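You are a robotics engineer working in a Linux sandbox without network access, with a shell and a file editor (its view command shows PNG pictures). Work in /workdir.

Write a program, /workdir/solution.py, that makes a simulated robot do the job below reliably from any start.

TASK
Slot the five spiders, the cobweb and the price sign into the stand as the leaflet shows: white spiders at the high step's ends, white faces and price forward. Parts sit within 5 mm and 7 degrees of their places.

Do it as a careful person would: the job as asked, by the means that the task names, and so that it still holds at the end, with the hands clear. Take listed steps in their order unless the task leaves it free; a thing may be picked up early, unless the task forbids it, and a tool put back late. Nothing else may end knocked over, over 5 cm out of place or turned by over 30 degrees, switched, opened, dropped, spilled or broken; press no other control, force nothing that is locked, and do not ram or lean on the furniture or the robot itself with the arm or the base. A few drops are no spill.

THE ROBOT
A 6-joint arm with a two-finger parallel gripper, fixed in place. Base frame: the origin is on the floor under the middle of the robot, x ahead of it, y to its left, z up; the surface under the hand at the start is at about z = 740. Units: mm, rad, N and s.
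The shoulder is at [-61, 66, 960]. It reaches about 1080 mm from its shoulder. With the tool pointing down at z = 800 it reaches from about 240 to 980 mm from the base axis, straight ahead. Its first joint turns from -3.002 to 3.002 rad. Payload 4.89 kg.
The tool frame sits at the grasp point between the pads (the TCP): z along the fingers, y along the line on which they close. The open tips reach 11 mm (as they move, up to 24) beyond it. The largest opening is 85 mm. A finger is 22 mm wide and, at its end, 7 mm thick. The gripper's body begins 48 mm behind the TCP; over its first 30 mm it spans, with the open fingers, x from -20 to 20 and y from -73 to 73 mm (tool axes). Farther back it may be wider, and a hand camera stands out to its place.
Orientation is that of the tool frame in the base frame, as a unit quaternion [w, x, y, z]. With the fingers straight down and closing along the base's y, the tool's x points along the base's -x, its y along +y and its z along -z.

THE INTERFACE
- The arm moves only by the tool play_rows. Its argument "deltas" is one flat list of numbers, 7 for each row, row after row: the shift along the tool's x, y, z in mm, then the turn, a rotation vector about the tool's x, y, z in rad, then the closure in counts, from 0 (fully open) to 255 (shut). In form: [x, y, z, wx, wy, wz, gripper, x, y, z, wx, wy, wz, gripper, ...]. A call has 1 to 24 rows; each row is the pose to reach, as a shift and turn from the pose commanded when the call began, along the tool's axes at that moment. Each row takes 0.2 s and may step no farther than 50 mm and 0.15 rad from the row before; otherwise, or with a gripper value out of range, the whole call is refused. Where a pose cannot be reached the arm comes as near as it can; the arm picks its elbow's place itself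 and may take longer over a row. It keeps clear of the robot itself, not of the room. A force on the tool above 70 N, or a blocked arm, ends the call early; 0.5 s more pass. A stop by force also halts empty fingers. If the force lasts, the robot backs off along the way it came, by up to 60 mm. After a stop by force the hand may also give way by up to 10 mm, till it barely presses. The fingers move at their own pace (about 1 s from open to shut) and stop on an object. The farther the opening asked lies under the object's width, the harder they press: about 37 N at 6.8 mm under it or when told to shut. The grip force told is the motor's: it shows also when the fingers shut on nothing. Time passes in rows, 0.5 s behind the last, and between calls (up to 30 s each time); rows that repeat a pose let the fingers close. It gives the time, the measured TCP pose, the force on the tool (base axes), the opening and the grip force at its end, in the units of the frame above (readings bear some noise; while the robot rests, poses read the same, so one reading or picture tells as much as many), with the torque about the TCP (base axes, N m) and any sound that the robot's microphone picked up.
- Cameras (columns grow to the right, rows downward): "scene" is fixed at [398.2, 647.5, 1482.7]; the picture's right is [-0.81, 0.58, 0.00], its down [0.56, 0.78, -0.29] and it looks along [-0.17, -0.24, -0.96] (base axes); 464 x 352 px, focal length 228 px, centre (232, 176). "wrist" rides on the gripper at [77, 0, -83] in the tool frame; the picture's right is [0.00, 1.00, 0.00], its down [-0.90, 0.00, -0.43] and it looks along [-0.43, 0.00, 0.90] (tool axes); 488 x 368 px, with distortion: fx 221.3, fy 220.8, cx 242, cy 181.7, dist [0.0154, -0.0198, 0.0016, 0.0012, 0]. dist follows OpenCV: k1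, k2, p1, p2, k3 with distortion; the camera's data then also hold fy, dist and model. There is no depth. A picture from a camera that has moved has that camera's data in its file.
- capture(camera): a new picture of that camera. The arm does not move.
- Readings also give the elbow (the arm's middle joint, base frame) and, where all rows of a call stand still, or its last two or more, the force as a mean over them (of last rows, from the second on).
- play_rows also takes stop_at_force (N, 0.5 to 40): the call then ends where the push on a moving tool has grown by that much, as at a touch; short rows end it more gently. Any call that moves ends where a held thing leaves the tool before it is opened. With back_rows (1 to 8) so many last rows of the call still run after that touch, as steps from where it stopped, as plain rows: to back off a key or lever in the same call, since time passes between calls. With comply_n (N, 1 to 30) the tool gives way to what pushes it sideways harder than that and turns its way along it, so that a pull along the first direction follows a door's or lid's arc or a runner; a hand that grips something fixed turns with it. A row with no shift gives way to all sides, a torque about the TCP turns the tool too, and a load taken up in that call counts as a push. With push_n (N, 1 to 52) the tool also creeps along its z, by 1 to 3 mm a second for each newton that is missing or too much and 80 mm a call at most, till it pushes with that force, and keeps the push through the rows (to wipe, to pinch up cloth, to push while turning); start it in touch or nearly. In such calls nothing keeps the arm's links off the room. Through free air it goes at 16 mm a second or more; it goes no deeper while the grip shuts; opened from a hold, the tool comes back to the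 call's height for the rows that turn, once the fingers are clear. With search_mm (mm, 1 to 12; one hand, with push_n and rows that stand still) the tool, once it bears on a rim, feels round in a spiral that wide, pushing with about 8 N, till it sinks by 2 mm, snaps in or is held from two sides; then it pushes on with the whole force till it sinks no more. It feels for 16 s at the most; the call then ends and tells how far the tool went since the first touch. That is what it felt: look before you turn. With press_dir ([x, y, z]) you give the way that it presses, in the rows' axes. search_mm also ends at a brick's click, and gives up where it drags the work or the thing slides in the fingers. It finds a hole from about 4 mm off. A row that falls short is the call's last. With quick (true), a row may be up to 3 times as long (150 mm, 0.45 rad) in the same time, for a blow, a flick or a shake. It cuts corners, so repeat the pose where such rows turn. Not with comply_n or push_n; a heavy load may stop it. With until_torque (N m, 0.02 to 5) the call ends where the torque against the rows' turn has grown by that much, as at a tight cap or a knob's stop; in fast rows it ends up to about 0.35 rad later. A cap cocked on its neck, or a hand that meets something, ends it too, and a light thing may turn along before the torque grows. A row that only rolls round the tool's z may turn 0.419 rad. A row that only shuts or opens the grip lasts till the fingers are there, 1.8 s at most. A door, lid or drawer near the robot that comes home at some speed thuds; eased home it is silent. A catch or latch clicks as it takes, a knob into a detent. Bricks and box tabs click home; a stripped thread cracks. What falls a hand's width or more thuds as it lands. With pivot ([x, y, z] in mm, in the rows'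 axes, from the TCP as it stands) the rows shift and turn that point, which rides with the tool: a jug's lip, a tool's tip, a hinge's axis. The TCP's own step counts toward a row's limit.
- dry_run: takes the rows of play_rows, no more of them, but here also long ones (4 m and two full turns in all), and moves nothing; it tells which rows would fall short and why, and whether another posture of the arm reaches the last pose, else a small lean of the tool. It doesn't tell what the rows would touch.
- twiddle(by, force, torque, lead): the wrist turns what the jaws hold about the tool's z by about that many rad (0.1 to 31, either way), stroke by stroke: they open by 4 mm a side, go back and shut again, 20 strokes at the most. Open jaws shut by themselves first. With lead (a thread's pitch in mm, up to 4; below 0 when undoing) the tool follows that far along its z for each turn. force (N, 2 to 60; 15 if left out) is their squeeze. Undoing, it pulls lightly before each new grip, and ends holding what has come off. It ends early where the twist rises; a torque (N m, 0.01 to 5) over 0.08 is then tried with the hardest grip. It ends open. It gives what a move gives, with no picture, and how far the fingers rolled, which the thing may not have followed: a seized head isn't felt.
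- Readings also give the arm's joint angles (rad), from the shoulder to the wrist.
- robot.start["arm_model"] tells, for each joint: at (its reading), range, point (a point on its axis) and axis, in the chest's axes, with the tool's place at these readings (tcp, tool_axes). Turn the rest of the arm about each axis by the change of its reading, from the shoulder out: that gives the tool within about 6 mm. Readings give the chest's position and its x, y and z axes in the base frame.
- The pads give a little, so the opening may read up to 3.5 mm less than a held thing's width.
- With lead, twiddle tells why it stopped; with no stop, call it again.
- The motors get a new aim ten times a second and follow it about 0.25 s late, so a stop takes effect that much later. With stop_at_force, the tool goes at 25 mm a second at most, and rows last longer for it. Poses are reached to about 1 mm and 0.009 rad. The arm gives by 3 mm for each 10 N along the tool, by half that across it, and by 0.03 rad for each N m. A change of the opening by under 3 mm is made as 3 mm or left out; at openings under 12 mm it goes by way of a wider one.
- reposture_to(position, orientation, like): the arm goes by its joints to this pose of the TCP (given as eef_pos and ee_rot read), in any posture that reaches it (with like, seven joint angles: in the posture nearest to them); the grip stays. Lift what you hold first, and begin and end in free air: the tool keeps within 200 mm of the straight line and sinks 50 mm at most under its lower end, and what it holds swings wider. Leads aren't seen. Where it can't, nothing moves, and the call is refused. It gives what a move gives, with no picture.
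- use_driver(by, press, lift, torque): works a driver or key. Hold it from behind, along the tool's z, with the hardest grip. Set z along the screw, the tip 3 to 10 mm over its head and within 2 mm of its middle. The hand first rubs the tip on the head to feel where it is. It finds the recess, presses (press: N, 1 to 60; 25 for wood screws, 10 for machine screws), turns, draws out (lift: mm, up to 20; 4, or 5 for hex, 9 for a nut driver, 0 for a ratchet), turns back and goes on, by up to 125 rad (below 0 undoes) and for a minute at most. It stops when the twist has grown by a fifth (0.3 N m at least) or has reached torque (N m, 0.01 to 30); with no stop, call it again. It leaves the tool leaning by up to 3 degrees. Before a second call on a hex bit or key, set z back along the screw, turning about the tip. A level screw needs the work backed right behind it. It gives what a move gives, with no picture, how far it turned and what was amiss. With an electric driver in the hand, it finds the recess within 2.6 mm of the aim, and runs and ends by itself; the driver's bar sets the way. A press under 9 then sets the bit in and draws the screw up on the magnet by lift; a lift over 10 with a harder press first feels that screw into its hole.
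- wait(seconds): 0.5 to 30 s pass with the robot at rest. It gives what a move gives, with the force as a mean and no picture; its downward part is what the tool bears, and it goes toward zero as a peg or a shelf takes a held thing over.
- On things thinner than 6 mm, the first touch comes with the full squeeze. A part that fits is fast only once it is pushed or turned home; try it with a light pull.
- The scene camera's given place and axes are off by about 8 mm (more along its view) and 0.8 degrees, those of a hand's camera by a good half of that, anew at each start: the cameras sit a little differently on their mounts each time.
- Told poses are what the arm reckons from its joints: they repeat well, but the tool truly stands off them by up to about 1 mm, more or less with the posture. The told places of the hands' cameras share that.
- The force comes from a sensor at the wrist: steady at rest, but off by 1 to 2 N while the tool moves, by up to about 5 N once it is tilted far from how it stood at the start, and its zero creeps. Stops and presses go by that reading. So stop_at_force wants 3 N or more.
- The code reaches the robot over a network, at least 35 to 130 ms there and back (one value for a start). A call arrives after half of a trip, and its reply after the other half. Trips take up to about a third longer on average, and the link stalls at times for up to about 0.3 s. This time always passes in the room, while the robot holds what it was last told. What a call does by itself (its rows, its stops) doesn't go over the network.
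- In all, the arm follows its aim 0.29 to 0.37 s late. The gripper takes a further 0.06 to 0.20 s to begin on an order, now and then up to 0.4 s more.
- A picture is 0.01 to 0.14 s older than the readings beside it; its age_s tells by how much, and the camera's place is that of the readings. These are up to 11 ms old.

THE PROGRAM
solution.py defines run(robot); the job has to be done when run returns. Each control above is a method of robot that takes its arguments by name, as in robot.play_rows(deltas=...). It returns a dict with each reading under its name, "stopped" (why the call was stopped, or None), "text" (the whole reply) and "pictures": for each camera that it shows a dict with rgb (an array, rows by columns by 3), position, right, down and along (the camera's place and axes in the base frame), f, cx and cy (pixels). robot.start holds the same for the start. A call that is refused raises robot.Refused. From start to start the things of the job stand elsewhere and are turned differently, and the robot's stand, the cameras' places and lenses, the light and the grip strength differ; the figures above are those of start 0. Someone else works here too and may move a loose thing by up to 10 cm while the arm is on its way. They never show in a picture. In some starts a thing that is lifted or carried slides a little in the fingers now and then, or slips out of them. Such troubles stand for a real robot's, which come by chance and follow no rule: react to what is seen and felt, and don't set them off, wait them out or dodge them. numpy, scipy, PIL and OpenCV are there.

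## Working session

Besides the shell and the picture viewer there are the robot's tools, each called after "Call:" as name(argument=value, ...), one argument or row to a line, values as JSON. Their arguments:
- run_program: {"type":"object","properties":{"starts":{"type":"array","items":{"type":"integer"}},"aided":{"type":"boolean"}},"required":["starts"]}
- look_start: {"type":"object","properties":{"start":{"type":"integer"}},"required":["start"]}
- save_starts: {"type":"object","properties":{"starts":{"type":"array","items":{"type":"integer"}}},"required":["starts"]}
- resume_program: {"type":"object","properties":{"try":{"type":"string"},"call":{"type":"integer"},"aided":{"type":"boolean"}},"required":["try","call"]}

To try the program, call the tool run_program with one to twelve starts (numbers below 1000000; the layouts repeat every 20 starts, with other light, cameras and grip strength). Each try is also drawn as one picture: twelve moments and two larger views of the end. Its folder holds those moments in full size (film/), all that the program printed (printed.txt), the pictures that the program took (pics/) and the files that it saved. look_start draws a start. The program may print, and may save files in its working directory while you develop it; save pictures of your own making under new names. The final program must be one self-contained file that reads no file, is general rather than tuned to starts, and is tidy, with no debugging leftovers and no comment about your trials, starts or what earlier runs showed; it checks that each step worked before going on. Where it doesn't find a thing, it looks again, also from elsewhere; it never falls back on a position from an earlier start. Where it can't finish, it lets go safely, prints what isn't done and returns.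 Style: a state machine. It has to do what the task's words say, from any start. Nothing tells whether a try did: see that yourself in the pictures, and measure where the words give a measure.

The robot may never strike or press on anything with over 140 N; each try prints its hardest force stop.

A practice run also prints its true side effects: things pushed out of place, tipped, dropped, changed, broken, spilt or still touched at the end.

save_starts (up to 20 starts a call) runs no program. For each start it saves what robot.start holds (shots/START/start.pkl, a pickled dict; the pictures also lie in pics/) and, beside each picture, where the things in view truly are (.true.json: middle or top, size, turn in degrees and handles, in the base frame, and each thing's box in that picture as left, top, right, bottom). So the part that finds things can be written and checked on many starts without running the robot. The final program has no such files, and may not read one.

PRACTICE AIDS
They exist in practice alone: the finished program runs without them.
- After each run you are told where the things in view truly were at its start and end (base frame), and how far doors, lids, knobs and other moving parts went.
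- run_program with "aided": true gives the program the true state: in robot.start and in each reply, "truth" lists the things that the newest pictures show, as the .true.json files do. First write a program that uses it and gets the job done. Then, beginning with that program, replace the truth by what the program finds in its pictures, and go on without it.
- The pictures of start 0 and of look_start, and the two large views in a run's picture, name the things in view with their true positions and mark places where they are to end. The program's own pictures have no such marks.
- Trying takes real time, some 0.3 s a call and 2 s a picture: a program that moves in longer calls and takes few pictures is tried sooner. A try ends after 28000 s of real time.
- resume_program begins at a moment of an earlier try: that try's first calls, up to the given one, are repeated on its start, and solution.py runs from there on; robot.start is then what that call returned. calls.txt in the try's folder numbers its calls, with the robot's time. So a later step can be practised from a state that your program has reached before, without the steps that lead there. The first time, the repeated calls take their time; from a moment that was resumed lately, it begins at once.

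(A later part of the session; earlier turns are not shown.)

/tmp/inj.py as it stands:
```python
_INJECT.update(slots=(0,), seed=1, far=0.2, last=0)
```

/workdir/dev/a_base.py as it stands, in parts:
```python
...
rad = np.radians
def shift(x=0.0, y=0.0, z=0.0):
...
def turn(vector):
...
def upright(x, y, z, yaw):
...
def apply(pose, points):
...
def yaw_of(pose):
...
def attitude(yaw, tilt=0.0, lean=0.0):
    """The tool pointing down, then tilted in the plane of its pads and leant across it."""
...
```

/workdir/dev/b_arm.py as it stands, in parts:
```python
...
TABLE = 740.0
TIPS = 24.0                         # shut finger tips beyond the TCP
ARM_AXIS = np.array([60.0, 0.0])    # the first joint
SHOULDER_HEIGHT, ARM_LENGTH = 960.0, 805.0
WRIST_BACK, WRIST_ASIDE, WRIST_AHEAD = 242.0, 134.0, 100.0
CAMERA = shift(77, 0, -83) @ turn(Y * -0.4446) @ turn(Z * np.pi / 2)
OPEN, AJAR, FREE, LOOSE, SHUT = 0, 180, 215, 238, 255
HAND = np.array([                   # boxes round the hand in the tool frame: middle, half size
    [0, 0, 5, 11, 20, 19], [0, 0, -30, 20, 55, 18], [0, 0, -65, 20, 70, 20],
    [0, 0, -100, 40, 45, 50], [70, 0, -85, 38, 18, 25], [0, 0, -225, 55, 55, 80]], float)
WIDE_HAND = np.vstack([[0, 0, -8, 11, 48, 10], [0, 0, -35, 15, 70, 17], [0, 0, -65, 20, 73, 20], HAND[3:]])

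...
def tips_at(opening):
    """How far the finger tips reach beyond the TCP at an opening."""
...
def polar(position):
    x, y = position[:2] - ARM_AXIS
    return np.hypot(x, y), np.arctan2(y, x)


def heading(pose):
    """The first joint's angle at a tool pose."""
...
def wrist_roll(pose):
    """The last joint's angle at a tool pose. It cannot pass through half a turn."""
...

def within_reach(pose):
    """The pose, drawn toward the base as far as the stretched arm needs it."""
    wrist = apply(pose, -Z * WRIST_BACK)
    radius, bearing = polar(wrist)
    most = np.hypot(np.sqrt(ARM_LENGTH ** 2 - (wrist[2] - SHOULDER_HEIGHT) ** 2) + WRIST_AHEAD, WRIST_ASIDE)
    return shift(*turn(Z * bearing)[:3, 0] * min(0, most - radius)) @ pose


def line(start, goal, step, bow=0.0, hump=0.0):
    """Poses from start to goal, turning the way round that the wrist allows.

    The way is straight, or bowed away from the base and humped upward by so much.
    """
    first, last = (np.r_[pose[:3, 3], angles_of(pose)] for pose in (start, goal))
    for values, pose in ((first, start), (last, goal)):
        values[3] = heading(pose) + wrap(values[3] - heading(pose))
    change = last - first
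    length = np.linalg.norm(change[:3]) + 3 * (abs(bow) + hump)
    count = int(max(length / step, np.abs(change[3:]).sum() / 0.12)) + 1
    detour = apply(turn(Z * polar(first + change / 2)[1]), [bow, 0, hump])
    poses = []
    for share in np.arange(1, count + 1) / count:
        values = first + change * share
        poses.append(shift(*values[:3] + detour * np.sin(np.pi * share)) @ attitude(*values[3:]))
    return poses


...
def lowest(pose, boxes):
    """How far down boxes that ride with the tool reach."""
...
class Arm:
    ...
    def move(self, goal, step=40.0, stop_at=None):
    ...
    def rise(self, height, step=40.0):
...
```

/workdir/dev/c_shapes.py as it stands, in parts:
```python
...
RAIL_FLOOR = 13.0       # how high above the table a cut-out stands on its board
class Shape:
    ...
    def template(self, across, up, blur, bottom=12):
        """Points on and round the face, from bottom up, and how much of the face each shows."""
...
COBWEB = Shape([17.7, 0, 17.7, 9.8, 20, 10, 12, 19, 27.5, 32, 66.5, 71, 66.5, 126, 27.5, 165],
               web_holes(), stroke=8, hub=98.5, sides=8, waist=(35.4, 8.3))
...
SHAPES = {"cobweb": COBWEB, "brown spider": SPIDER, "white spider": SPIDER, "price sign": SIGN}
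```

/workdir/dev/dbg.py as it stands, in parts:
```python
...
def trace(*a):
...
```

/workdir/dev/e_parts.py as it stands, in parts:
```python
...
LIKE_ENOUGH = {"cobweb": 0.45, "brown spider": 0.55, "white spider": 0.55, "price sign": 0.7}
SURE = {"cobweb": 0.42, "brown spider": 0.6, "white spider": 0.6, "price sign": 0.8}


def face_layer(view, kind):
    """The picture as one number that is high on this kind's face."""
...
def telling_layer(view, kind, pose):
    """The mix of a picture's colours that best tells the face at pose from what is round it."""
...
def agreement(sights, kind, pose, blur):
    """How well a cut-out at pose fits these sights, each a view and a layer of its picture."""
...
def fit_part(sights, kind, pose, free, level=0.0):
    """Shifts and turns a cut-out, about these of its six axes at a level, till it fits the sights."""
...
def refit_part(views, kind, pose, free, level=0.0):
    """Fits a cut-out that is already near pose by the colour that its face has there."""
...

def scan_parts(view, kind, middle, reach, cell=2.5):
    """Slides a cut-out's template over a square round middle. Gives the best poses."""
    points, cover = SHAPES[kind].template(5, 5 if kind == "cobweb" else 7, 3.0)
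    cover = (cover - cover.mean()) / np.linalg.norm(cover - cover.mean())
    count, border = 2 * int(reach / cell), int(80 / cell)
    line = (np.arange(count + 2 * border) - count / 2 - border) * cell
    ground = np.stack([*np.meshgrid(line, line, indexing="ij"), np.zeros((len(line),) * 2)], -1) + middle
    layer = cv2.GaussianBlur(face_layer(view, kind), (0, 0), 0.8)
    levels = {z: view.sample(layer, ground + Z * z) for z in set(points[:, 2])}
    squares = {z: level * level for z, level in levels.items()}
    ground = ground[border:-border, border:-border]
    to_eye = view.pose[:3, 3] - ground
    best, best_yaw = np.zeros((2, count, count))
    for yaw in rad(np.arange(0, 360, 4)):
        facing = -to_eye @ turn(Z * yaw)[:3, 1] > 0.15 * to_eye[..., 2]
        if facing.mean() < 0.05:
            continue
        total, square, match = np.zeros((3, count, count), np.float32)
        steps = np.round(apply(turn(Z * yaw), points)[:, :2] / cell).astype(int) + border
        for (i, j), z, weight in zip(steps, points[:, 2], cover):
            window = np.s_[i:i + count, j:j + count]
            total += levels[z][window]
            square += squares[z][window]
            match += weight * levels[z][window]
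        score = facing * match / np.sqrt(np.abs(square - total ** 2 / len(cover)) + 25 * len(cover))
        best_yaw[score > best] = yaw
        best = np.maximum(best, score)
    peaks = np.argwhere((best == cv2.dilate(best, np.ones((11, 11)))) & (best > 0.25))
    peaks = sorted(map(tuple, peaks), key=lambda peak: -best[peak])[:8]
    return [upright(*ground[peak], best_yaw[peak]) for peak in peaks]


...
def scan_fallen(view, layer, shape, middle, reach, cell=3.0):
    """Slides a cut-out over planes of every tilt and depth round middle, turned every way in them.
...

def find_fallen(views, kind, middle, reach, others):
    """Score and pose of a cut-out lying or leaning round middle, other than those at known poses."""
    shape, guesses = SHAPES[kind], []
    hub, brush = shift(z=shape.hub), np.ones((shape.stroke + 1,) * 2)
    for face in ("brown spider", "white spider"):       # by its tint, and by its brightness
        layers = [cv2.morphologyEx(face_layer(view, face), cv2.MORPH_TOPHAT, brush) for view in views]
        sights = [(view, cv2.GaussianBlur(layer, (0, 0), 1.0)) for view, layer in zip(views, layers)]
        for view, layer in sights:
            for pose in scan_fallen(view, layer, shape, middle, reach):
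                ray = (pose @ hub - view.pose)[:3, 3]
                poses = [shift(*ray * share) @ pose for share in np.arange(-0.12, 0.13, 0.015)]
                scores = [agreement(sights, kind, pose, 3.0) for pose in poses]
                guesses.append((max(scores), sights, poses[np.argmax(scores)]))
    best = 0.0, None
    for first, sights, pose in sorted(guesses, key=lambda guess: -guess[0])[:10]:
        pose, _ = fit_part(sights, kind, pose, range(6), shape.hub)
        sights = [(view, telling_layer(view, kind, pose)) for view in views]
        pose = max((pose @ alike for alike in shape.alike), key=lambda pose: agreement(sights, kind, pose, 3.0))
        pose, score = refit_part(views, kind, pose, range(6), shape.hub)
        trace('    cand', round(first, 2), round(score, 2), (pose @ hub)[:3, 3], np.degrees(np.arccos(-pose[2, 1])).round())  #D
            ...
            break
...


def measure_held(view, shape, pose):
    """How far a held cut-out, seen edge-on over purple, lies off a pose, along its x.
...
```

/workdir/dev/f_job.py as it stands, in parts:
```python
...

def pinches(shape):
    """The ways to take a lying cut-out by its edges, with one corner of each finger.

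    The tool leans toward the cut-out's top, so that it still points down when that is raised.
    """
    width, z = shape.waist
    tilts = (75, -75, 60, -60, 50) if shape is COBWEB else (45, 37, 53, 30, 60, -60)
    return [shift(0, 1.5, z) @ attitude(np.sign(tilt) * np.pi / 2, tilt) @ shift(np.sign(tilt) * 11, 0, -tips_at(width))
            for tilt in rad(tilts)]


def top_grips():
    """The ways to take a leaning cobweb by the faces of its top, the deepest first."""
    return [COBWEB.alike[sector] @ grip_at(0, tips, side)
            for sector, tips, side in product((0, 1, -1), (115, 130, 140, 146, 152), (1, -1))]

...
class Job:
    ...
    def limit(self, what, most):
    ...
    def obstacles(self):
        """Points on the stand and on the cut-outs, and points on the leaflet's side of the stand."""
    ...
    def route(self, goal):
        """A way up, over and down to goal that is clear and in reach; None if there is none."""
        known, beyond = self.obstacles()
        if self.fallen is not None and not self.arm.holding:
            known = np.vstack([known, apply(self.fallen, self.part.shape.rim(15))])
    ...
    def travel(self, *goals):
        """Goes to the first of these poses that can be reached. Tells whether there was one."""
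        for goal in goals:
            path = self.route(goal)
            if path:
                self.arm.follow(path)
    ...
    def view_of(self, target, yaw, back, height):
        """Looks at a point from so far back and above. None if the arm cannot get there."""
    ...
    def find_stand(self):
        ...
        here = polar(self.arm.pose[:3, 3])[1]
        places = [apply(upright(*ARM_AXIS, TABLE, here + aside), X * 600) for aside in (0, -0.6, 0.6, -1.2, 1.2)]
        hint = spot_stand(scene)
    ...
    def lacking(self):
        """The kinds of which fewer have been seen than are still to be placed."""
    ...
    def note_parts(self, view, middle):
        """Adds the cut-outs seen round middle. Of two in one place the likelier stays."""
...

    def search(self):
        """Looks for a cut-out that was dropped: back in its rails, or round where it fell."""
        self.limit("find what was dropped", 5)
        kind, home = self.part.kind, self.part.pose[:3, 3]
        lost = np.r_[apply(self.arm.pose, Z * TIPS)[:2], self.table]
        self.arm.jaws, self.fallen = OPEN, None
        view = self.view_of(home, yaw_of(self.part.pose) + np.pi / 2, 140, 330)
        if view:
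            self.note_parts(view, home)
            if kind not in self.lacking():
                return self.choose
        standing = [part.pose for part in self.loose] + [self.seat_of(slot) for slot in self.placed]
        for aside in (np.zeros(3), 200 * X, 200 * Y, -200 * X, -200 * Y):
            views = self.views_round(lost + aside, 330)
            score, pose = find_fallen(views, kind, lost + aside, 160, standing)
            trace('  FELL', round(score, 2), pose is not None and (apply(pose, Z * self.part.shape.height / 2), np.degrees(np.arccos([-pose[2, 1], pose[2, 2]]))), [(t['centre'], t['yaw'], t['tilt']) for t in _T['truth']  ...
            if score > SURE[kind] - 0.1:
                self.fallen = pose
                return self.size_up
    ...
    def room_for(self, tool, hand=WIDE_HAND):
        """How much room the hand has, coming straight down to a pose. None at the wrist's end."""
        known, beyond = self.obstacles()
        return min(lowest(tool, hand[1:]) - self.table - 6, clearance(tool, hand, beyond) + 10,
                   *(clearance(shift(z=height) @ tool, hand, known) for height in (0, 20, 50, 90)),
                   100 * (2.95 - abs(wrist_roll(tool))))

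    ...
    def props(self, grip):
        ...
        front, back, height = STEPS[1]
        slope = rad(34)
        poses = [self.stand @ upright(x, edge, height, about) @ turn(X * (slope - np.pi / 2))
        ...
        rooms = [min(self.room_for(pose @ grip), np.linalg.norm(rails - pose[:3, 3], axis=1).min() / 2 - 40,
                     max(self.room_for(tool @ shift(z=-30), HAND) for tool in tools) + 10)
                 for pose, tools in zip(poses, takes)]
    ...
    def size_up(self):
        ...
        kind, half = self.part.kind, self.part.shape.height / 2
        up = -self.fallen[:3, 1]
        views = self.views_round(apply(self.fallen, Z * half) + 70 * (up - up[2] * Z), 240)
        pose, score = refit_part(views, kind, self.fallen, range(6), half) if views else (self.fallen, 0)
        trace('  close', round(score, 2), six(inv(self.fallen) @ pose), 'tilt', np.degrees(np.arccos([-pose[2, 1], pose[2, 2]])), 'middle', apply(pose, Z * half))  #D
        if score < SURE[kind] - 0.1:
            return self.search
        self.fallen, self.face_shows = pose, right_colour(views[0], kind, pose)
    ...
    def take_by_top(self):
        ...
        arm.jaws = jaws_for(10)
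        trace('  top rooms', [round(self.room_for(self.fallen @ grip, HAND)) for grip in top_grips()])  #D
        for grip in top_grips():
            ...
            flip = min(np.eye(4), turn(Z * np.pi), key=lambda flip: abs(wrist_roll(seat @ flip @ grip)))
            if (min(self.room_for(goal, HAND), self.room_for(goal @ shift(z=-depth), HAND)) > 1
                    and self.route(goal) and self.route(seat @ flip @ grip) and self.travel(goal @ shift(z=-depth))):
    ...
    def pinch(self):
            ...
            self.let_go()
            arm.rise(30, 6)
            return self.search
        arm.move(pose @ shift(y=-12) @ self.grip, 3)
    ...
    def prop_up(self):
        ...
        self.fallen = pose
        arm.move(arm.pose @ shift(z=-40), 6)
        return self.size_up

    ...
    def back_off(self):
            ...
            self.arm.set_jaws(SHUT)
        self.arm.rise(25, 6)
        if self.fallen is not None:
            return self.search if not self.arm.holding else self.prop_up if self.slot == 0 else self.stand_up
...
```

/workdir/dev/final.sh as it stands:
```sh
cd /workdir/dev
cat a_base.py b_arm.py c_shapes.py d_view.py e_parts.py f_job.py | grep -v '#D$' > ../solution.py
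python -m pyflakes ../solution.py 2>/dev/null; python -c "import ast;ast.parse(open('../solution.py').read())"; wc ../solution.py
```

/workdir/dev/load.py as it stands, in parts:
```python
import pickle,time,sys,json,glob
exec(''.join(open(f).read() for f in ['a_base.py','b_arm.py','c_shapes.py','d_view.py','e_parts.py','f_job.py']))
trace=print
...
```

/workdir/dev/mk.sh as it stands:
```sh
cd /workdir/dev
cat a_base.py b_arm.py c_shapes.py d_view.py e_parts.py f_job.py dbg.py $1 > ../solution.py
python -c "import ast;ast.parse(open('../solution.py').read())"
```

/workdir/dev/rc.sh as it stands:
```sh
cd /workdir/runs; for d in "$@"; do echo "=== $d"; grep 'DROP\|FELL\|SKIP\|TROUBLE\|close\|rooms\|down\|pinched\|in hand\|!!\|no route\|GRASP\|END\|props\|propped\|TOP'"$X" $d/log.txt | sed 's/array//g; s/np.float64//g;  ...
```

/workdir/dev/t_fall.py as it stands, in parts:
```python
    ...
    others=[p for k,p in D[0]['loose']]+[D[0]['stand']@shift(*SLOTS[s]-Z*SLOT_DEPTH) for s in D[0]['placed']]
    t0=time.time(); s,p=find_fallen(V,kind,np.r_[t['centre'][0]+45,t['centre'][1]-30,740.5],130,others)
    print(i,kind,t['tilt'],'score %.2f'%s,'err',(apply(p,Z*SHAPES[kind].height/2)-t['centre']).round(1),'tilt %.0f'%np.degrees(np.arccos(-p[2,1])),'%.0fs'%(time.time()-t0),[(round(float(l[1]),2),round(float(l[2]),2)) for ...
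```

View /workdir/tmp/a.png

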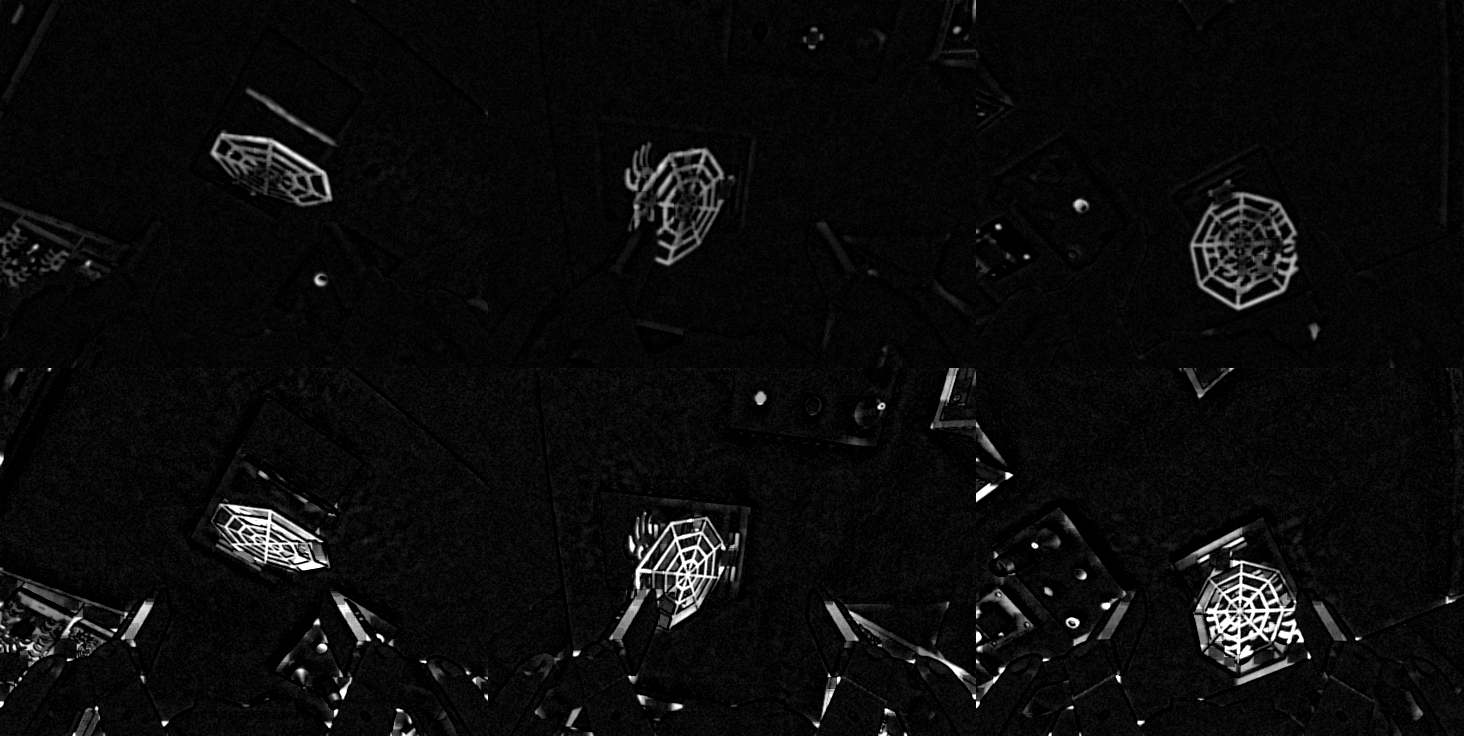

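```bash
cd /workdir/dev; cp /workdir/tmp/e_parts_old.py e_parts.py; python - <<'E'
s=open('e_parts.py').read()
def rep(a,b):
    global s
    assert s.count(a)==1,a
    s=s.replace(a,b)
rep('''def scan_parts(view, kind, middle, reach, cell=2.5):
    """Slides a cut-out's template over a square round middle. Gives the best poses."""
    points, cover = SHAPES[kind].template(5, 5 if kind == "cobweb" else 7, 3.0)
''','''def scan_parts(view, kind, middle, reach, lean=0.0, cell=2.5):
    """Slides a cut-out on its foot, leant back by so much, over a square round middle.

    Gives the best poses.
    """
    points, cover = SHAPES[kind].template(5, 5 if kind == "cobweb" else 7, 3.0)
    leant = turn(X * -lean)
    points = apply(leant, points)
''')
rep("count, border = 2 * int(reach / cell), int(80 / cell)","count, border = 2 * int(reach / cell), int(np.hypot(*points.T[:2]).max() / cell) + 2")
rep("facing = -to_eye @ turn(Z * yaw)[:3, 1] > 0.15 * to_eye[..., 2]","facing = -to_eye @ (turn(Z * yaw) @ leant)[:3, 1] > (0.7 if lean else 0.15) * to_eye[..., 2]")
rep("return [upright(*ground[peak], best_yaw[peak]) for peak in peaks]","return [upright(*ground[peak], best_yaw[peak]) @ leant for peak in peaks]")
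i=s.index('def find_fallen'); j=s.index('def measure_held')
s=s[:i]+'''def lying_guesses(views, kind, middle, reach):
    """Score, sights and pose of each way that a cut-out may lie round middle."""
    shape = SHAPES[kind]
    brush = np.ones((shape.stroke + 1,) * 2)
    for face in ("brown spider", "white spider"):       # by its tint, and by its brightness
        layers = [cv2.morphologyEx(face_layer(view, face), cv2.MORPH_TOPHAT, brush) for view in views]
        sights = [(view, cv2.GaussianBlur(layer, (0, 0), 1.0)) for view, layer in zip(views, layers)]
        for view, layer in sights:
            for pose in scan_fallen(view, layer, shape, middle, reach):
                ray = (pose - view.pose)[:3, 3] / (pose - view.pose)[2, 3]
                poses = [shift(*ray * height) @ pose @ shift(z=-shape.height / 2) for height in range(0, 115, 6)]
                scores = [agreement(sights, kind, pose, 3.0) for pose in poses]
                yield max(scores), sights, poses[np.argmax(scores)]


def leaning_guesses(views, kind, middle, reach):
    """Score, sights and pose of each way that a cut-out may lean steeply round middle."""
    sights = [(view, cv2.GaussianBlur(face_layer(view, kind), (0, 0), 1.0)) for view in views]
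    for view, lean in product(views, rad(np.arange(8, 57, 4))):
        for pose in scan_parts(view, kind, middle + Z * RAIL_FLOOR, reach / 2, lean)[:3]:
            yield agreement(sights, kind, pose, 3.0), sights, pose


def find_fallen(views, kind, middle, reach, others):
    """Score and pose of a cut-out lying or leaning round middle, other than those at known poses."""
    shape, best = SHAPES[kind], (0.0, None)
    hub = shift(z=shape.hub)
    for guesses in (lying_guesses, leaning_guesses):
        fresh = [guess for guess in guesses(views, kind, middle, reach)
                 if all(np.linalg.norm(((guess[2] - other) @ hub)[:3, 3]) > 15 for other in others)]
        for first, sights, pose in sorted(fresh, key=lambda guess: -guess[0])[:8]:
            pose, _ = fit_part(sights, kind, pose, range(6), shape.hub)
            sights = [(view, telling_layer(view, kind, pose)) for view in views]
            pose = max((pose @ alike for alike in shape.alike), key=lambda pose: agreement(sights, kind, pose, 3.0))
            pose, score = refit_part(views, kind, pose, range(6), shape.hub)
            trace('    cand', round(first, 2), round(score, 2), (pose @ hub)[:3, 3], np.degrees(np.arccos(-pose[2, 1])).round())  #D
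            if score > best[0] and all(np.linalg.norm(((pose - other) @ hub)[:3, 3]) > 15 for other in others):
                best = score, pose
            if best[0] > 0.8:
                return best
    return best


'''+s[j:]
open('e_parts.py','w').write(s)
E
sed -i 's/\[:4\],flush/[-2:],len(log),flush/; s/,130,others/,160,others/' t_fall.py; (python t_fall.py 15 0 2 4 6 8 10 12 14 > /tmp/a.txt &  python t_fall.py 1 3 5 7 9 11 13 16; wait); cat /tmp/a.txt
```

```text
1 brown spider 50 score 0.97 err [ 0.6 -0.4  0.1] tilt 50 11s [(0.7, 0.97)] 1
3 cobweb 28 score 0.90 err [-0.3 -0.9  0.3] tilt 28 9s [(0.25, 0.9)] 1
5 brown spider 180 score 0.98 err [-0.4 -0.2 -0.1] tilt 0 11s [(0.92, 0.98)] 1
7 brown spider 0 score 0.98 err [-0.6 -0.2 -0.3] tilt 0 11s [(0.9, 0.98)] 1
9 white spider 0 score 0.97 err [-0.9 -0.2  0.7] tilt 1 11s [(0.92, 0.97)] 1
11 cobweb 32 score 0.86 err [-0.1 -0.1 -0.4] tilt 32 8s [(0.35, 0.86)] 1
13 cobweb 6 score 0.92 err [-1.4 -0.  -0.4] tilt 6 8s [(0.39, 0.92)] 1
16 cobweb 5 score 0.93 err [-0.5 -1.2  0.2] tilt 5 8s [(0.33, 0.93)] 1
15 cobweb 124 score 0.87 err [ 0.1 -0.1 -0.1] tilt 57 62s [(0.23, 0.19), (0.58, 0.87)] 9
0 brown spider 53 score 0.83 err [-0.9 -0.5 -0.5] tilt 53 11s [(0.36, 0.83)] 1
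2 cobweb 28 score 0.75 err [-0.5 -0.5  1. ] tilt 28 74s [(0.33, 0.4), (0.33, 0.38)] 16
4 cobweb 30 score 0.90 err [-0.3 -0.3  0.3] tilt 30 11s [(0.22, 0.29), (0.22, 0.9)] 2
6 cobweb 28 score 0.89 err [-0.4 -0.4  0.9] tilt 28 7s [(0.3, 0.89)] 1
8 white spider 123 score 0.89 err [-0.6  0.7  0.4] tilt 58 14s [(0.54, 0.58), (0.51, 0.89)] 3
10 cobweb 5 score 0.91 err [-1.4 -0.5 -0. ] tilt 5 6s [(0.37, 0.91)] 1
12 cobweb 0 score 0.91 err [-1.1 -0.6  0.5] tilt 1 8s [(0.39, 0.91)] 1
14 cobweb 30 score 0.94 err [-0.9 -0.3 -0.3] tilt 30 6s [(0.29, 0.94)] 1
```

```bash
cd /workdir/dev; python - <<'E'
s=open('b_arm.py').read()
def rep(a,b):
    global s
    assert s.count(a)==1,a
    s=s.replace(a,b)
i=s.index('def within_reach'); j=s.index('def line(')
s=s[:i]+'''def stretch(pose):
    """From the shoulder to the fourth joint at a tool pose: how far out, and how far up."""
    outward, across = turn(Z * heading(pose))[:3, :2].T
    ahead = np.cross(pose[:3, 2], across)
    joint = apply(pose, -Z * WRIST_BACK) - WRIST_AHEAD * ahead / np.linalg.norm(ahead) - SHOULDER
    return joint @ outward, joint[2]


def within_reach(pose):
    """The pose, drawn toward the base as far as the stretched arm needs it."""
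    out, up = stretch(pose)
    return shift(*turn(Z * heading(pose))[:3, 0] * min(0, np.sqrt(ARM_LENGTH ** 2 - up ** 2) - out)) @ pose


def leeway(pose):
    """Roughly how far the tool can go from a pose before a joint is at its end."""
    span = np.hypot(*stretch(pose))
    return min(span - ARM_FOLDED, ARM_LENGTH + 8 - span, 100 * (2.97 - abs(wrist_roll(pose))))


'''+s[j:]
rep('''ARM_AXIS = np.array([60.0, 0.0])    # the first joint
SHOULDER_HEIGHT, ARM_LENGTH = 960.0, 805.0
''','''SHOULDER = np.array([60.0, 0.0, 960.0])     # on the first joint's axis
ARM_FOLDED, ARM_LENGTH = 165.0, 805.0
''')
rep("position[:2] - ARM_AXIS","position[:2] - SHOULDER[:2]")
rep('''WIDE_HAND = ''','''SLIM_HAND = np.vstack([[[0, 0, TIPS - (near + far) / 2, 11 if far < 50 else 20, half, (far - near) / 2]
                        for near, far, half in ((0, 18, 12), (18, 38, 19), (38, 49, 34), (49, 62, 46), (62, 76, 57))],
                       [0, 0, -70, 20, 67, 18], HAND[3:]])
WIDE_HAND = ''')
open('b_arm.py','w').write(s)
s=open('f_job.py').read()
rep("upright(*ARM_AXIS, TABLE, here + aside)","upright(*SHOULDER[:2], TABLE, here + aside)")
i=s.index('def pinches(shape):'); j=s.index('def top_grips')
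s=s[:i]+'''def pinches(shape):
    """The ways to take a lying cut-out by its edges, with one corner of each finger.

    Mostly the tool leans toward the cut-out's top, so that it still points down when that is raised.
    The camera is toward the foot, or where there is room for it, toward the top.
    """
    width, z = shape.waist
    for tilt in (50, 58, -58, 40, 90, -90, 115, -115) if shape is COBWEB else (45, 37, 53, 30, 60, -60):
        side, corner = np.sign(tilt), shift(0, 1.5, z if abs(tilt) < 90 else 3)
        across = 11 * side * (1 if abs(tilt) < 90 else -1)
        yield corner @ attitude(side * np.pi / 2, rad(tilt)) @ shift(across, 0, -tips_at(width))


'''+s[j:]
rep("(115, 130, 140, 146, 152)","(115, 130, 140, 146, 150, 154)")
rep('''        for goal in goals:
            path = self.route(goal)
''','''        for goal in goals:
            path = self.route(goal)
''')
rep('''        known, beyond = self.obstacles()
        if self.fallen is not None and''','''        if np.hypot(*stretch(goal)) > ARM_LENGTH + 8:
            return None
        known, beyond = self.obstacles()
        if self.fallen is not None and''')
i=s.index('    def search(self):'); j=s.index("        standing = [part.pose")
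s=s[:i]+'''    def search(self):
        """Looks for a cut-out that was let go of: back in its rails, or round where it fell."""
        self.limit("find what was dropped", 8)
        kind, home = self.part.kind, self.part.pose[:3, 3]
        lost = np.r_[apply(self.arm.pose, Z * TIPS)[:2], self.table]
        self.arm.jaws = OPEN
        view = self.fallen is None and self.view_of(home, yaw_of(self.part.pose) + np.pi / 2, 140, 330)
        if view:
            self.note_parts(view, home)
            if kind not in self.lacking():
                return self.choose
'''+s[j:]
rep("if score > SURE[kind] - 0.1:\n                self.fallen = pose","if score > FOUND:\n                self.fallen = pose")
rep("if score < SURE[kind] - 0.1:\n            return self.search","if score < FOUND:\n            return self.search")
rep('''        """How much room the hand has, coming straight down to a pose. None at the wrist's end."""''','''        """How much room the hand and the arm have, coming straight down to a pose."""''')
rep('''for height in (0, 20, 50, 90)),
                   100 * (2.95 - abs(wrist_roll(tool))))''','''for height in (0, 20, 50, 90)), leeway(tool))''')
rep("slope = rad(34)","slope = rad(36)")
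rep("max(self.room_for(tool @ shift(z=-30), HAND) for tool in tools) + 10)","max(self.room_for(tool @ shift(z=-30), SLIM_HAND) for tool in tools) + 10)")
rep("[round(self.room_for(self.fallen @ grip, HAND)) for grip in top_grips()]","[round(self.room_for(self.fallen @ grip, SLIM_HAND)) for grip in top_grips()[:12]]")
rep("min(self.room_for(goal, HAND), self.room_for(goal @ shift(z=-depth), HAND)) > 1","min(self.room_for(goal @ shift(z=-back), SLIM_HAND) for back in (0, depth)) > 2")
rep('''        arm.move(arm.pose @ shift(z=-40), 6)
        return self.size_up''','''        arm.move(arm.pose @ shift(z=-60), 6)
        return self.search''')
rep("        self.arm.rise(25, 6)\n        if self.fallen","        self.arm.move(within_reach(shift(z=25) @ self.arm.pose), 6)\n        if self.fallen")
rep("            arm.rise(30, 6)\n            return self.search","            arm.move(within_reach(shift(z=50) @ arm.pose), 6)\n            return self.search")
rep('''        up = -self.fallen[:3, 1]
''','''        self.arm.jaws, up = OPEN, -self.fallen[:3, 1]
''')
rep("lowest(tool, hand[1:]) - self.table - 6","lowest(tool, hand[hand[:, 2] < -15]) - self.table - 6")
open('f_job.py','w').write(s)
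s=open('e_parts.py').read()
rep('''"price sign": 0.8}
''','''"price sign": 0.8}
FOUND = 0.7             # for one that fell, seen from several sides
''')
open('e_parts.py','w').write(s)
E
cat > t_k.py <<'E'
exec(open('load.py').read())
import re
for f in glob.glob('../runs/02[5-8]*/log.txt'):
  for l in open(f):
    if '!!' in l:
        g=lambda k: json.loads(re.search(k+r': (\[.*?\])',l).group(1))
        w,x,y,z=g('ee_rot'); P=shift(*g('eef_pos'))@turn(Rotation.from_quat([x,y,z,w]).as_rotvec()); j=g('joint angles')
        print(j, round(np.hypot(*stretch(P))), round(np.sqrt(425**2+392**2+2*425*392*np.cos(j[3]))), round(wrist_roll(P),2), round(leeway(P)))
E
python t_k.py; grep -n ARM_AXIS *.py
```

```text
[0.3, 0.572, 0.0, 2.791, 4.149, 1.29, -0.257] 146 146 -0.26 -19
[0.3, 0.552, 0.0, 2.793, 4.129, 1.29, -0.257] 146 145 -0.26 -19
[0.353, 0.093, 0.0, 2.786, 2.948, 1.553, -0.321] 148 148 -0.32 -17
[0.353, 0.098, 0.0, 2.787, 2.958, 1.552, -0.321] 147 148 -0.32 -18
[0.354, 0.101, 0.0, 2.789, 2.964, 1.552, -0.319] 147 147 -0.32 -18
[1.386, 1.306, 0.0, 0.019, 0.969, 1.59, -0.065] 817 817 -0.06 -4
[1.384, 1.286, 0.0, 0.019, 0.955, 1.588, -0.065] 817 817 -0.06 -4
[1.384, 1.269, 0.0, 0.019, 0.942, 1.588, -0.065] 817 817 -0.07 -4
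[1.382, 1.257, 0.0, 0.019, 0.935, 1.588, -0.066] 817 817 -0.07 -4
[0.538, 0.616, 0.0, 1.576, 1.37, 1.66, 3.06] 577 577 3.06 -9
[0.761, 0.614, 0.0, 1.494, 1.318, 1.511, -3.058] 600 600 -3.06 -9
t_lay.py:12:    st=[t for t in T if 'stand' in t['name']][0]; c=np.array(st['centre'][:2])-ARM_AXIS; az=np.arctan2(c[1],c[0]); F=inv(upright(*st['centre'],az))
```

```bash
cd /workdir/dev; sh mk.sh "e_drop.py /tmp/inj.py"
```

```text
(no output)
```

Call:
run_program(
  starts=[4,5,7,8],
  aided=true,
)

```text
start 4: the program ran to its end; ended at 292 s after 172 calls; force stops 0; side effects: none; picture: runs/029_start4/film.png
truly, at the start (base frame, mm): stepped display stand middle [395.0, 449.0, 772.0], turned -43.0 degrees; brown display spider middle [54.0, 630.0, 803.0], turned -46.0 degrees; brown display spider middle [532.0, 124.0, 803.0], turned -60.0 degrees; brown display spider middle [635.0, 185.0, 803.0], turned -60.0 degrees; white display spider middle [97.0, 671.0, 803.0], turned -46.0 degrees; white display spider middle [583.0, 154.0, 803.0], turned -60.0 degrees; cobweb cutout middle [139.0, 711.0, 836.0], turned -46.0 degrees; price sign middle [480.0, 93.0, 782.0], turned -60.0 degrees; spider leaflet middle [590.0, 656.0, 873.0], turned -35.0 degrees; spider and price board middle [557.0, 139.0, 751.0], turned -60.0 degrees; orange t-shirt middle [784.0, 345.0, 772.0], its own corners (two of the hem, then the upper outer ends) [[731.0, 285.0, 741.0], [776.0, 343.0, 741.0], [888.0, 310.0, 741.0], [691.0, 360.0, 741.0]], the middle of its top edge [859.0, 388.0, 745.0], 21% lying open
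truly, at the end (base frame, mm): stepped display stand middle [395.0, 449.0, 772.0], turned -43.0 degrees; brown display spider middle [54.0, 630.0, 803.0], turned -46.0 degrees; brown display spider middle [635.0, 185.0, 803.0], turned -60.0 degrees; white display spider middle [97.0, 671.0, 803.0], turned -46.0 degrees; white display spider middle [583.0, 154.0, 803.0], turned -60.0 degrees; cobweb cutout middle [431.0, 489.0, 877.0], turned 138.0 degrees; price sign middle [480.0, 93.0, 782.0], turned -60.0 degrees; spider leaflet middle [590.0, 656.0, 873.0], turned -35.0 degrees
carry: injected
All seven cut-outs are in their slots.

start 5: the program ran to its end; ended at 466 s after 210 calls; force stops 0; side effects: none; picture: runs/029_start5/film.png
truly, at the start (base frame, mm): stepped display stand middle [331.0, 401.0, 772.0], turned -146.0 degrees; brown display spider middle [6.0, 639.0, 803.0], turned -44.0 degrees; brown display spider middle [448.0, 202.0, 803.0], turned -51.0 degrees; brown display spider middle [541.0, 278.0, 803.0], turned -51.0 degrees; white display spider middle [48.0, 682.0, 803.0], turned -44.0 degrees; white display spider middle [494.0, 240.0, 803.0], turned -51.0 degrees; cobweb cutout middle [88.0, 723.0, 836.0], turned -44.0 degrees; price sign middle [401.0, 165.0, 782.0], turned -51.0 degrees; spider and cobweb board middle [27.0, 660.0, 751.0], turned -44.0 degrees; dust cap middle [-53.0, 880.0, 760.0], turned -45.0 degrees; spacer ring middle [-103.0, 930.0, 764.0], turned -45.0 degrees; focus lens middle [-7.0, 926.0, 763.0], turned -45.0 degrees; lens parts board middle [-32.0, 951.0, 751.0], turned -45.0 degrees; seal ring middle [-57.0, 976.0, 763.0], turned -45.0 degrees
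truly, at the end (base frame, mm): stepped display stand middle [331.0, 401.0, 772.0], turned -146.0 degrees; brown display spider middle [6.0, 639.0, 803.0], turned -44.0 degrees; brown display spider middle [451.0, 196.0, 805.0], turned -52.0 degrees; brown display spider middle [541.0, 278.0, 803.0], turned -51.0 degrees; white display spider middle [48.0, 682.0, 803.0], turned -44.0 degrees; white display spider middle [497.0, 236.0, 803.0], turned -51.0 degrees; cobweb cutout middle [362.0, 357.0, 877.0], turned 35.0 degrees; price sign middle [401.0, 165.0, 782.0], turned -51.0 degrees; spider and price board middle [471.0, 221.0, 751.0], turned -51.0 degrees
carry: injected
All seven cut-outs are in their slots.

start 7: the program ran to its end; ended at 301 s after 162 calls; force stops 0; side effects: none; picture: runs/029_start7/film.png
truly, at the start (base frame, mm): stepped display stand middle [410.0, 505.0, 772.0], turned 102.0 degrees; brown display spider middle [158.0, 706.0, 803.0], turned -40.0 degrees; brown display spider middle [621.0, 185.0, 803.0], turned -47.0 degrees; brown display spider middle [708.0, 267.0, 803.0], turned -47.0 degrees; white display spider middle [196.0, 752.0, 803.0], turned -40.0 degrees; white display spider middle [665.0, 226.0, 803.0], turned -47.0 degrees; cobweb cutout middle [233.0, 797.0, 836.0], turned -40.0 degrees; price sign middle [578.0, 144.0, 782.0], turned -47.0 degrees
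truly, at the end (base frame, mm): stepped display stand middle [410.0, 505.0, 772.0], turned 102.0 degrees; brown display spider middle [158.0, 705.0, 803.0], turned -39.0 degrees; brown display spider middle [621.0, 185.0, 803.0], turned -47.0 degrees; brown display spider middle [708.0, 267.0, 803.0], turned -47.0 degrees; white display spider middle [196.0, 752.0, 803.0], turned -39.0 degrees; white display spider middle [665.0, 226.0, 803.0], turned -47.0 degrees; cobweb cutout middle [355.0, 493.0, 877.0], turned -78.0 degrees; spider leaflet middle [650.0, 752.0, 873.0], turned -52.0 degrees
carry: injected
All seven cut-outs are in their slots.

start 8: the program ran to its end; ended at 140 s after 88 calls; force stops 0; side effects: none; picture: runs/029_start8/film.png
truly, at the start (base frame, mm): stepped display stand middle [408.0, 556.0, 772.0], turned 78.0 degrees; brown display spider middle [172.0, 723.0, 803.0], turned -39.0 degrees; brown display spider middle [624.0, 228.0, 803.0], turned -54.0 degrees; brown display spider middle [722.0, 298.0, 803.0], turned -54.0 degrees; white display spider middle [210.0, 770.0, 803.0], turned -39.0 degrees; white display spider middle [673.0, 263.0, 803.0], turned -54.0 degrees; cobweb cutout middle [247.0, 814.0, 836.0], turned -39.0 degrees; price sign middle [575.0, 193.0, 782.0], turned -54.0 degrees; spider and price board middle [648.0, 246.0, 751.0], turned -54.0 degrees; folded orange t-shirt middle [859.0, 103.0, 771.0], turned -44.0 degrees
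truly, at the end (base frame, mm): stepped display stand middle [408.0, 556.0, 772.0], turned 78.0 degrees; brown display spider middle [172.0, 723.0, 803.0], turned -39.0 degrees; brown display spider middle [624.0, 228.0, 803.0], turned -54.0 degrees; brown display spider middle [722.0, 298.0, 803.0], turned -54.0 degrees; white display spider middle [210.0, 769.0, 803.0], turned -39.0 degrees; white display spider middle [673.0, 263.0, 803.0], turned -54.0 degrees; cobweb cutout middle [354.0, 567.0, 877.0], turned 78.0 degrees; price sign middle [575.0, 193.0, 782.0], turned -54.0 degrees; spider leaflet middle [673.0, 787.0, 873.0], turned -44.0 degrees; spider and cobweb board middle [191.0, 746.0, 751.0], turned -39.0 degrees
carry: injected
All seven cut-outs are in their slots.
```

```bash
cd /workdir; for s in 4 5 7 8; do X='\|seated\|peck\|feel e' W=150 sh dev/rc.sh 029_start$s | grep -v 'close\|top rooms .-' | head -22; done
```

```text
=== 029_start4
DROP cobweb carry 74.1 moved [ -0.89 -3.11 120.92]
 FELL 0.93 (([227.34, 712.63, 750.12]), ([ 6.36, 92.73])) [([228.0, 713.0, 750.0], -113.0, 6)] from [140.2 712.59 753.29]
 rooms [10, 10, 10, 10, 38, 18, 35, 35]
 props [ 20. -6. 20. -14. 20. 8.]
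 down False [-0.47 0.29 -0.24 0.24 -0.17 -0.3 ] [90. 50. 0.] [-0.9 -0.6 3.5]
 pinched 36.0 43.8 [-2. -1.4 1.7]
 props [ 20. -7. 20. -13. 20. 7.]
 propped [ 0.26 1.83 -1.05 0.01 -0. 0.03] [-0.1 -0.1 1.1] T [-0.8 0.6 2.1] yaw 0.5 tilt 36 h 99.0
 FELL 0.91 (([362.72, 417.81, 784.35]), ([32.34, 57.66])) [([364.0, 418.0, 785.0], -43.0, 32)] from [140.2 712.59 753.29]
 top rooms [0, 0, 0, 0, 0, 0, 5, 5, 9, 9, 10, 10]
 feel early -0.69 band -0.41 tips [ 0.27 0. 145.4 ] T [-0.6 0.4 -0.3] yaw 179.6 tilt 90 h 165.0
 peck [-0. 0.] [-0.75 0.18 0. ] [-0.69 0.31 0.5 ]
 peck [0.8 0. ] [ 0.31 -0.96 0. ] [0.08 0.21 0.8 ]
 peck [1. 0.6] [ 1.02 0.64 -4.3 ] [0.03 0.71 0.7 ]
 seated 0 0.82 [ 0.28 0. 0.11 0.02 -0.13 -0. ] True T [ 0.4 1.2 -0.5] yaw -179.4 tilt 90 h 165.0
END [(0, 'T [ 0.4 1.2 -0.5] yaw -179.4 tilt 90 h 165.0')]
=== 029_start5
DROP cobweb carry 71.0 moved [-1.2 4.37 96.34]
 FELL 0.27 (([ 84.61, 721.91, 807.82]), ([28.09, 61.94])) [([184.0, 429.0, 755.0], -166.0, 171)] from [ 89.95 725.21 753.49]
 FELL 0.31 (([319. , 743.43, 809.91]), ([21.78, 68.96])) [([184.0, 429.0, 755.0], -166.0, 171)] from [ 89.95 725.21 753.49]
 FELL 0.37 (([-47.63, 896.81, 795.34]), ([39.67, 51.57])) [([184.0, 429.0, 755.0], -166.0, 171)] from [ 89.95 725.21 753.49]
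 FELL 0.33 (([-50.34, 726.19, 815.36]), ([70.94, 82.92])) [([184.0, 429.0, 755.0], -166.0, 171)] from [ 89.95 725.21 753.49]
 FELL 0.84 (([183.42, 428.93, 755.37]), ([ 8.16, 97.59])) [([184.0, 429.0, 755.0], -166.0, 171)] from [ 89.95 725.21 753.49]
 rooms [14, 12, 12, 14, 6, 6, 0, 0]
 props [21. 40. 21. 40. 21. 40.]
 down False [-0.01 1.01 -0.33 0.26 0.49 -0.34] [90. 50. 0.] [-0.3 -1.3 -0.5]
 pinched 36.0 26.6 [ 0.1 -1.1 -0.7]
 props [21. 39. 21. 39. 21. 39.]
 propped [ 3.75 -24.01 21.59 -0.53 -2.21 -1.49] [-0.3 -0.5 0.2] T [-0.3 -4.1 7.1] yaw -179.4 tilt 144 h 105.0
 FELL 0.91 (([391.02, 313.72, 789.5 ]), ([25.75, 64.26])) [([391.0, 314.0, 789.0], -147.0, 155)] from [ 89.95 725.21 753.49]
 top rooms [0, 0, 0, 0, 0, 0, 1, 1, 3, 3, 3, 3]
 feel early -0.8 band 0.55 tips [ -0.32 0. 149.3 ] T [ 1. -0. -0.5] yaw 179.8 tilt 90 h 165.0
 peck [0. 0.] [ 0.46 0.23 -3.9 ] [-0.06 -0.44 -0.2 ]
 seated 0 0.78 [ 0.85 0. 0.17 -0.09 -0.21 -0. ] True T [-0.2 0.4 -0.7] yaw -179.5 tilt 90 h 165.0
END [(0, 'T [-0.2 0.4 -0.7] yaw -179.5 tilt 90 h 165.0')]
=== 029_start7
DROP cobweb carry 78.0 moved [ -5.37 -6.8 120.02]
 FELL 0.82 (([389.58, 817.87, 741.63]), ([ 0.64, 89.53])) [([390.0, 819.0, 741.0], 174.0, 0)] from [233.93 797.51 753.67]
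 rooms [10, 10, 10, 10, -28, -28, -148, -148]
 props [21. 40. 15. 40. 21. 32.]
 down False [ 0.23 0.48 0.33 -0.1 -0.14 0.06] [90. 50. 0.] [1.5 2. 0.2]
 pinched 39.9 35.6 [ 1.3 2.3 -0.4]
 props [20. 39. 15. 39. 20. 32.]
 propped [ 0.48 0.36 -0.25 -0.13 -0.1 -0.09] [0.3 0.6 0.4] T [ 0.6 1.5 -0.8] yaw -0.2 tilt 35 h 97.0
 FELL 0.88 (([307.48, 480.06, 784.33]), ([32.13, 57.87])) [([308.0, 481.0, 784.0], -78.0, 32)] from [233.93 797.51 753.67]
 top rooms [0, 0, 0, 0, 0, 0, 4, 4, 8, 8, 10, 10]
 feel early -1.11 band 0.19 tips [ 0.24 0. 145.22] T [ 1.1 0.4 -0.7] yaw -179.8 tilt 90 h 165.0
 peck [-0. 0.] [-0.16 0.33 -4.2 ] [0.92 0.01 0.9 ]
 seated 0 0.6 [-0.2 0.03 -0.79 -2.26 0.07 -0. ] True T [ 0.8 2.9 -0.9] yaw 179.9 tilt 92 h 164.0
END [(0, 'T [ 0.8 2.9 -0.9] yaw 179.9 tilt 92 h 164.0')]
=== 029_start8
DROP cobweb carry 75.9 moved [ -3.6 1.06 108.32]
 feel early 0.1 band 0.62 tips [-0.07 0. 98.08] T [ 0.7 -0. -0.5] yaw 0.2 tilt 90 h 165.0
 peck [0. 0.] [ 0.61 -0.09 -1.6 ] [ 0.27 -1.27 0.1 ]
 seated 0 0.59 [-0.48 0. -0.61 -0.43 0.5 0. ] True T [ 0.4 -0.1 -0.7] yaw -0.1 tilt 90 h 165.0
END [(0, 'T [ 0.4 -0.1 -0.7] yaw -0.1 tilt 90 h 165.0')]
```

```bash
cd /workdir/dev; python - <<'E'
s=open('f_job.py').read()
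a='''        for aside in (np.zeros(3), 200 * X, 200 * Y, -200 * X, -200 * Y):
'''
b='''        for aside in sorted(product((0, -220, 220), (0, -220, 220), [0]), key=np.linalg.norm):
'''
assert a in s
s=s.replace(a,b)
a='''            score, pose = find_fallen(views, kind, lost + aside, 160, standing)
'''
open('f_job.py','w').write(s)
E
echo "_INJECT.update(seed=2, far=0.3)" > /tmp/inj.py; sh mk.sh "e_drop.py /tmp/inj.py"
```

```text
(no output)
```

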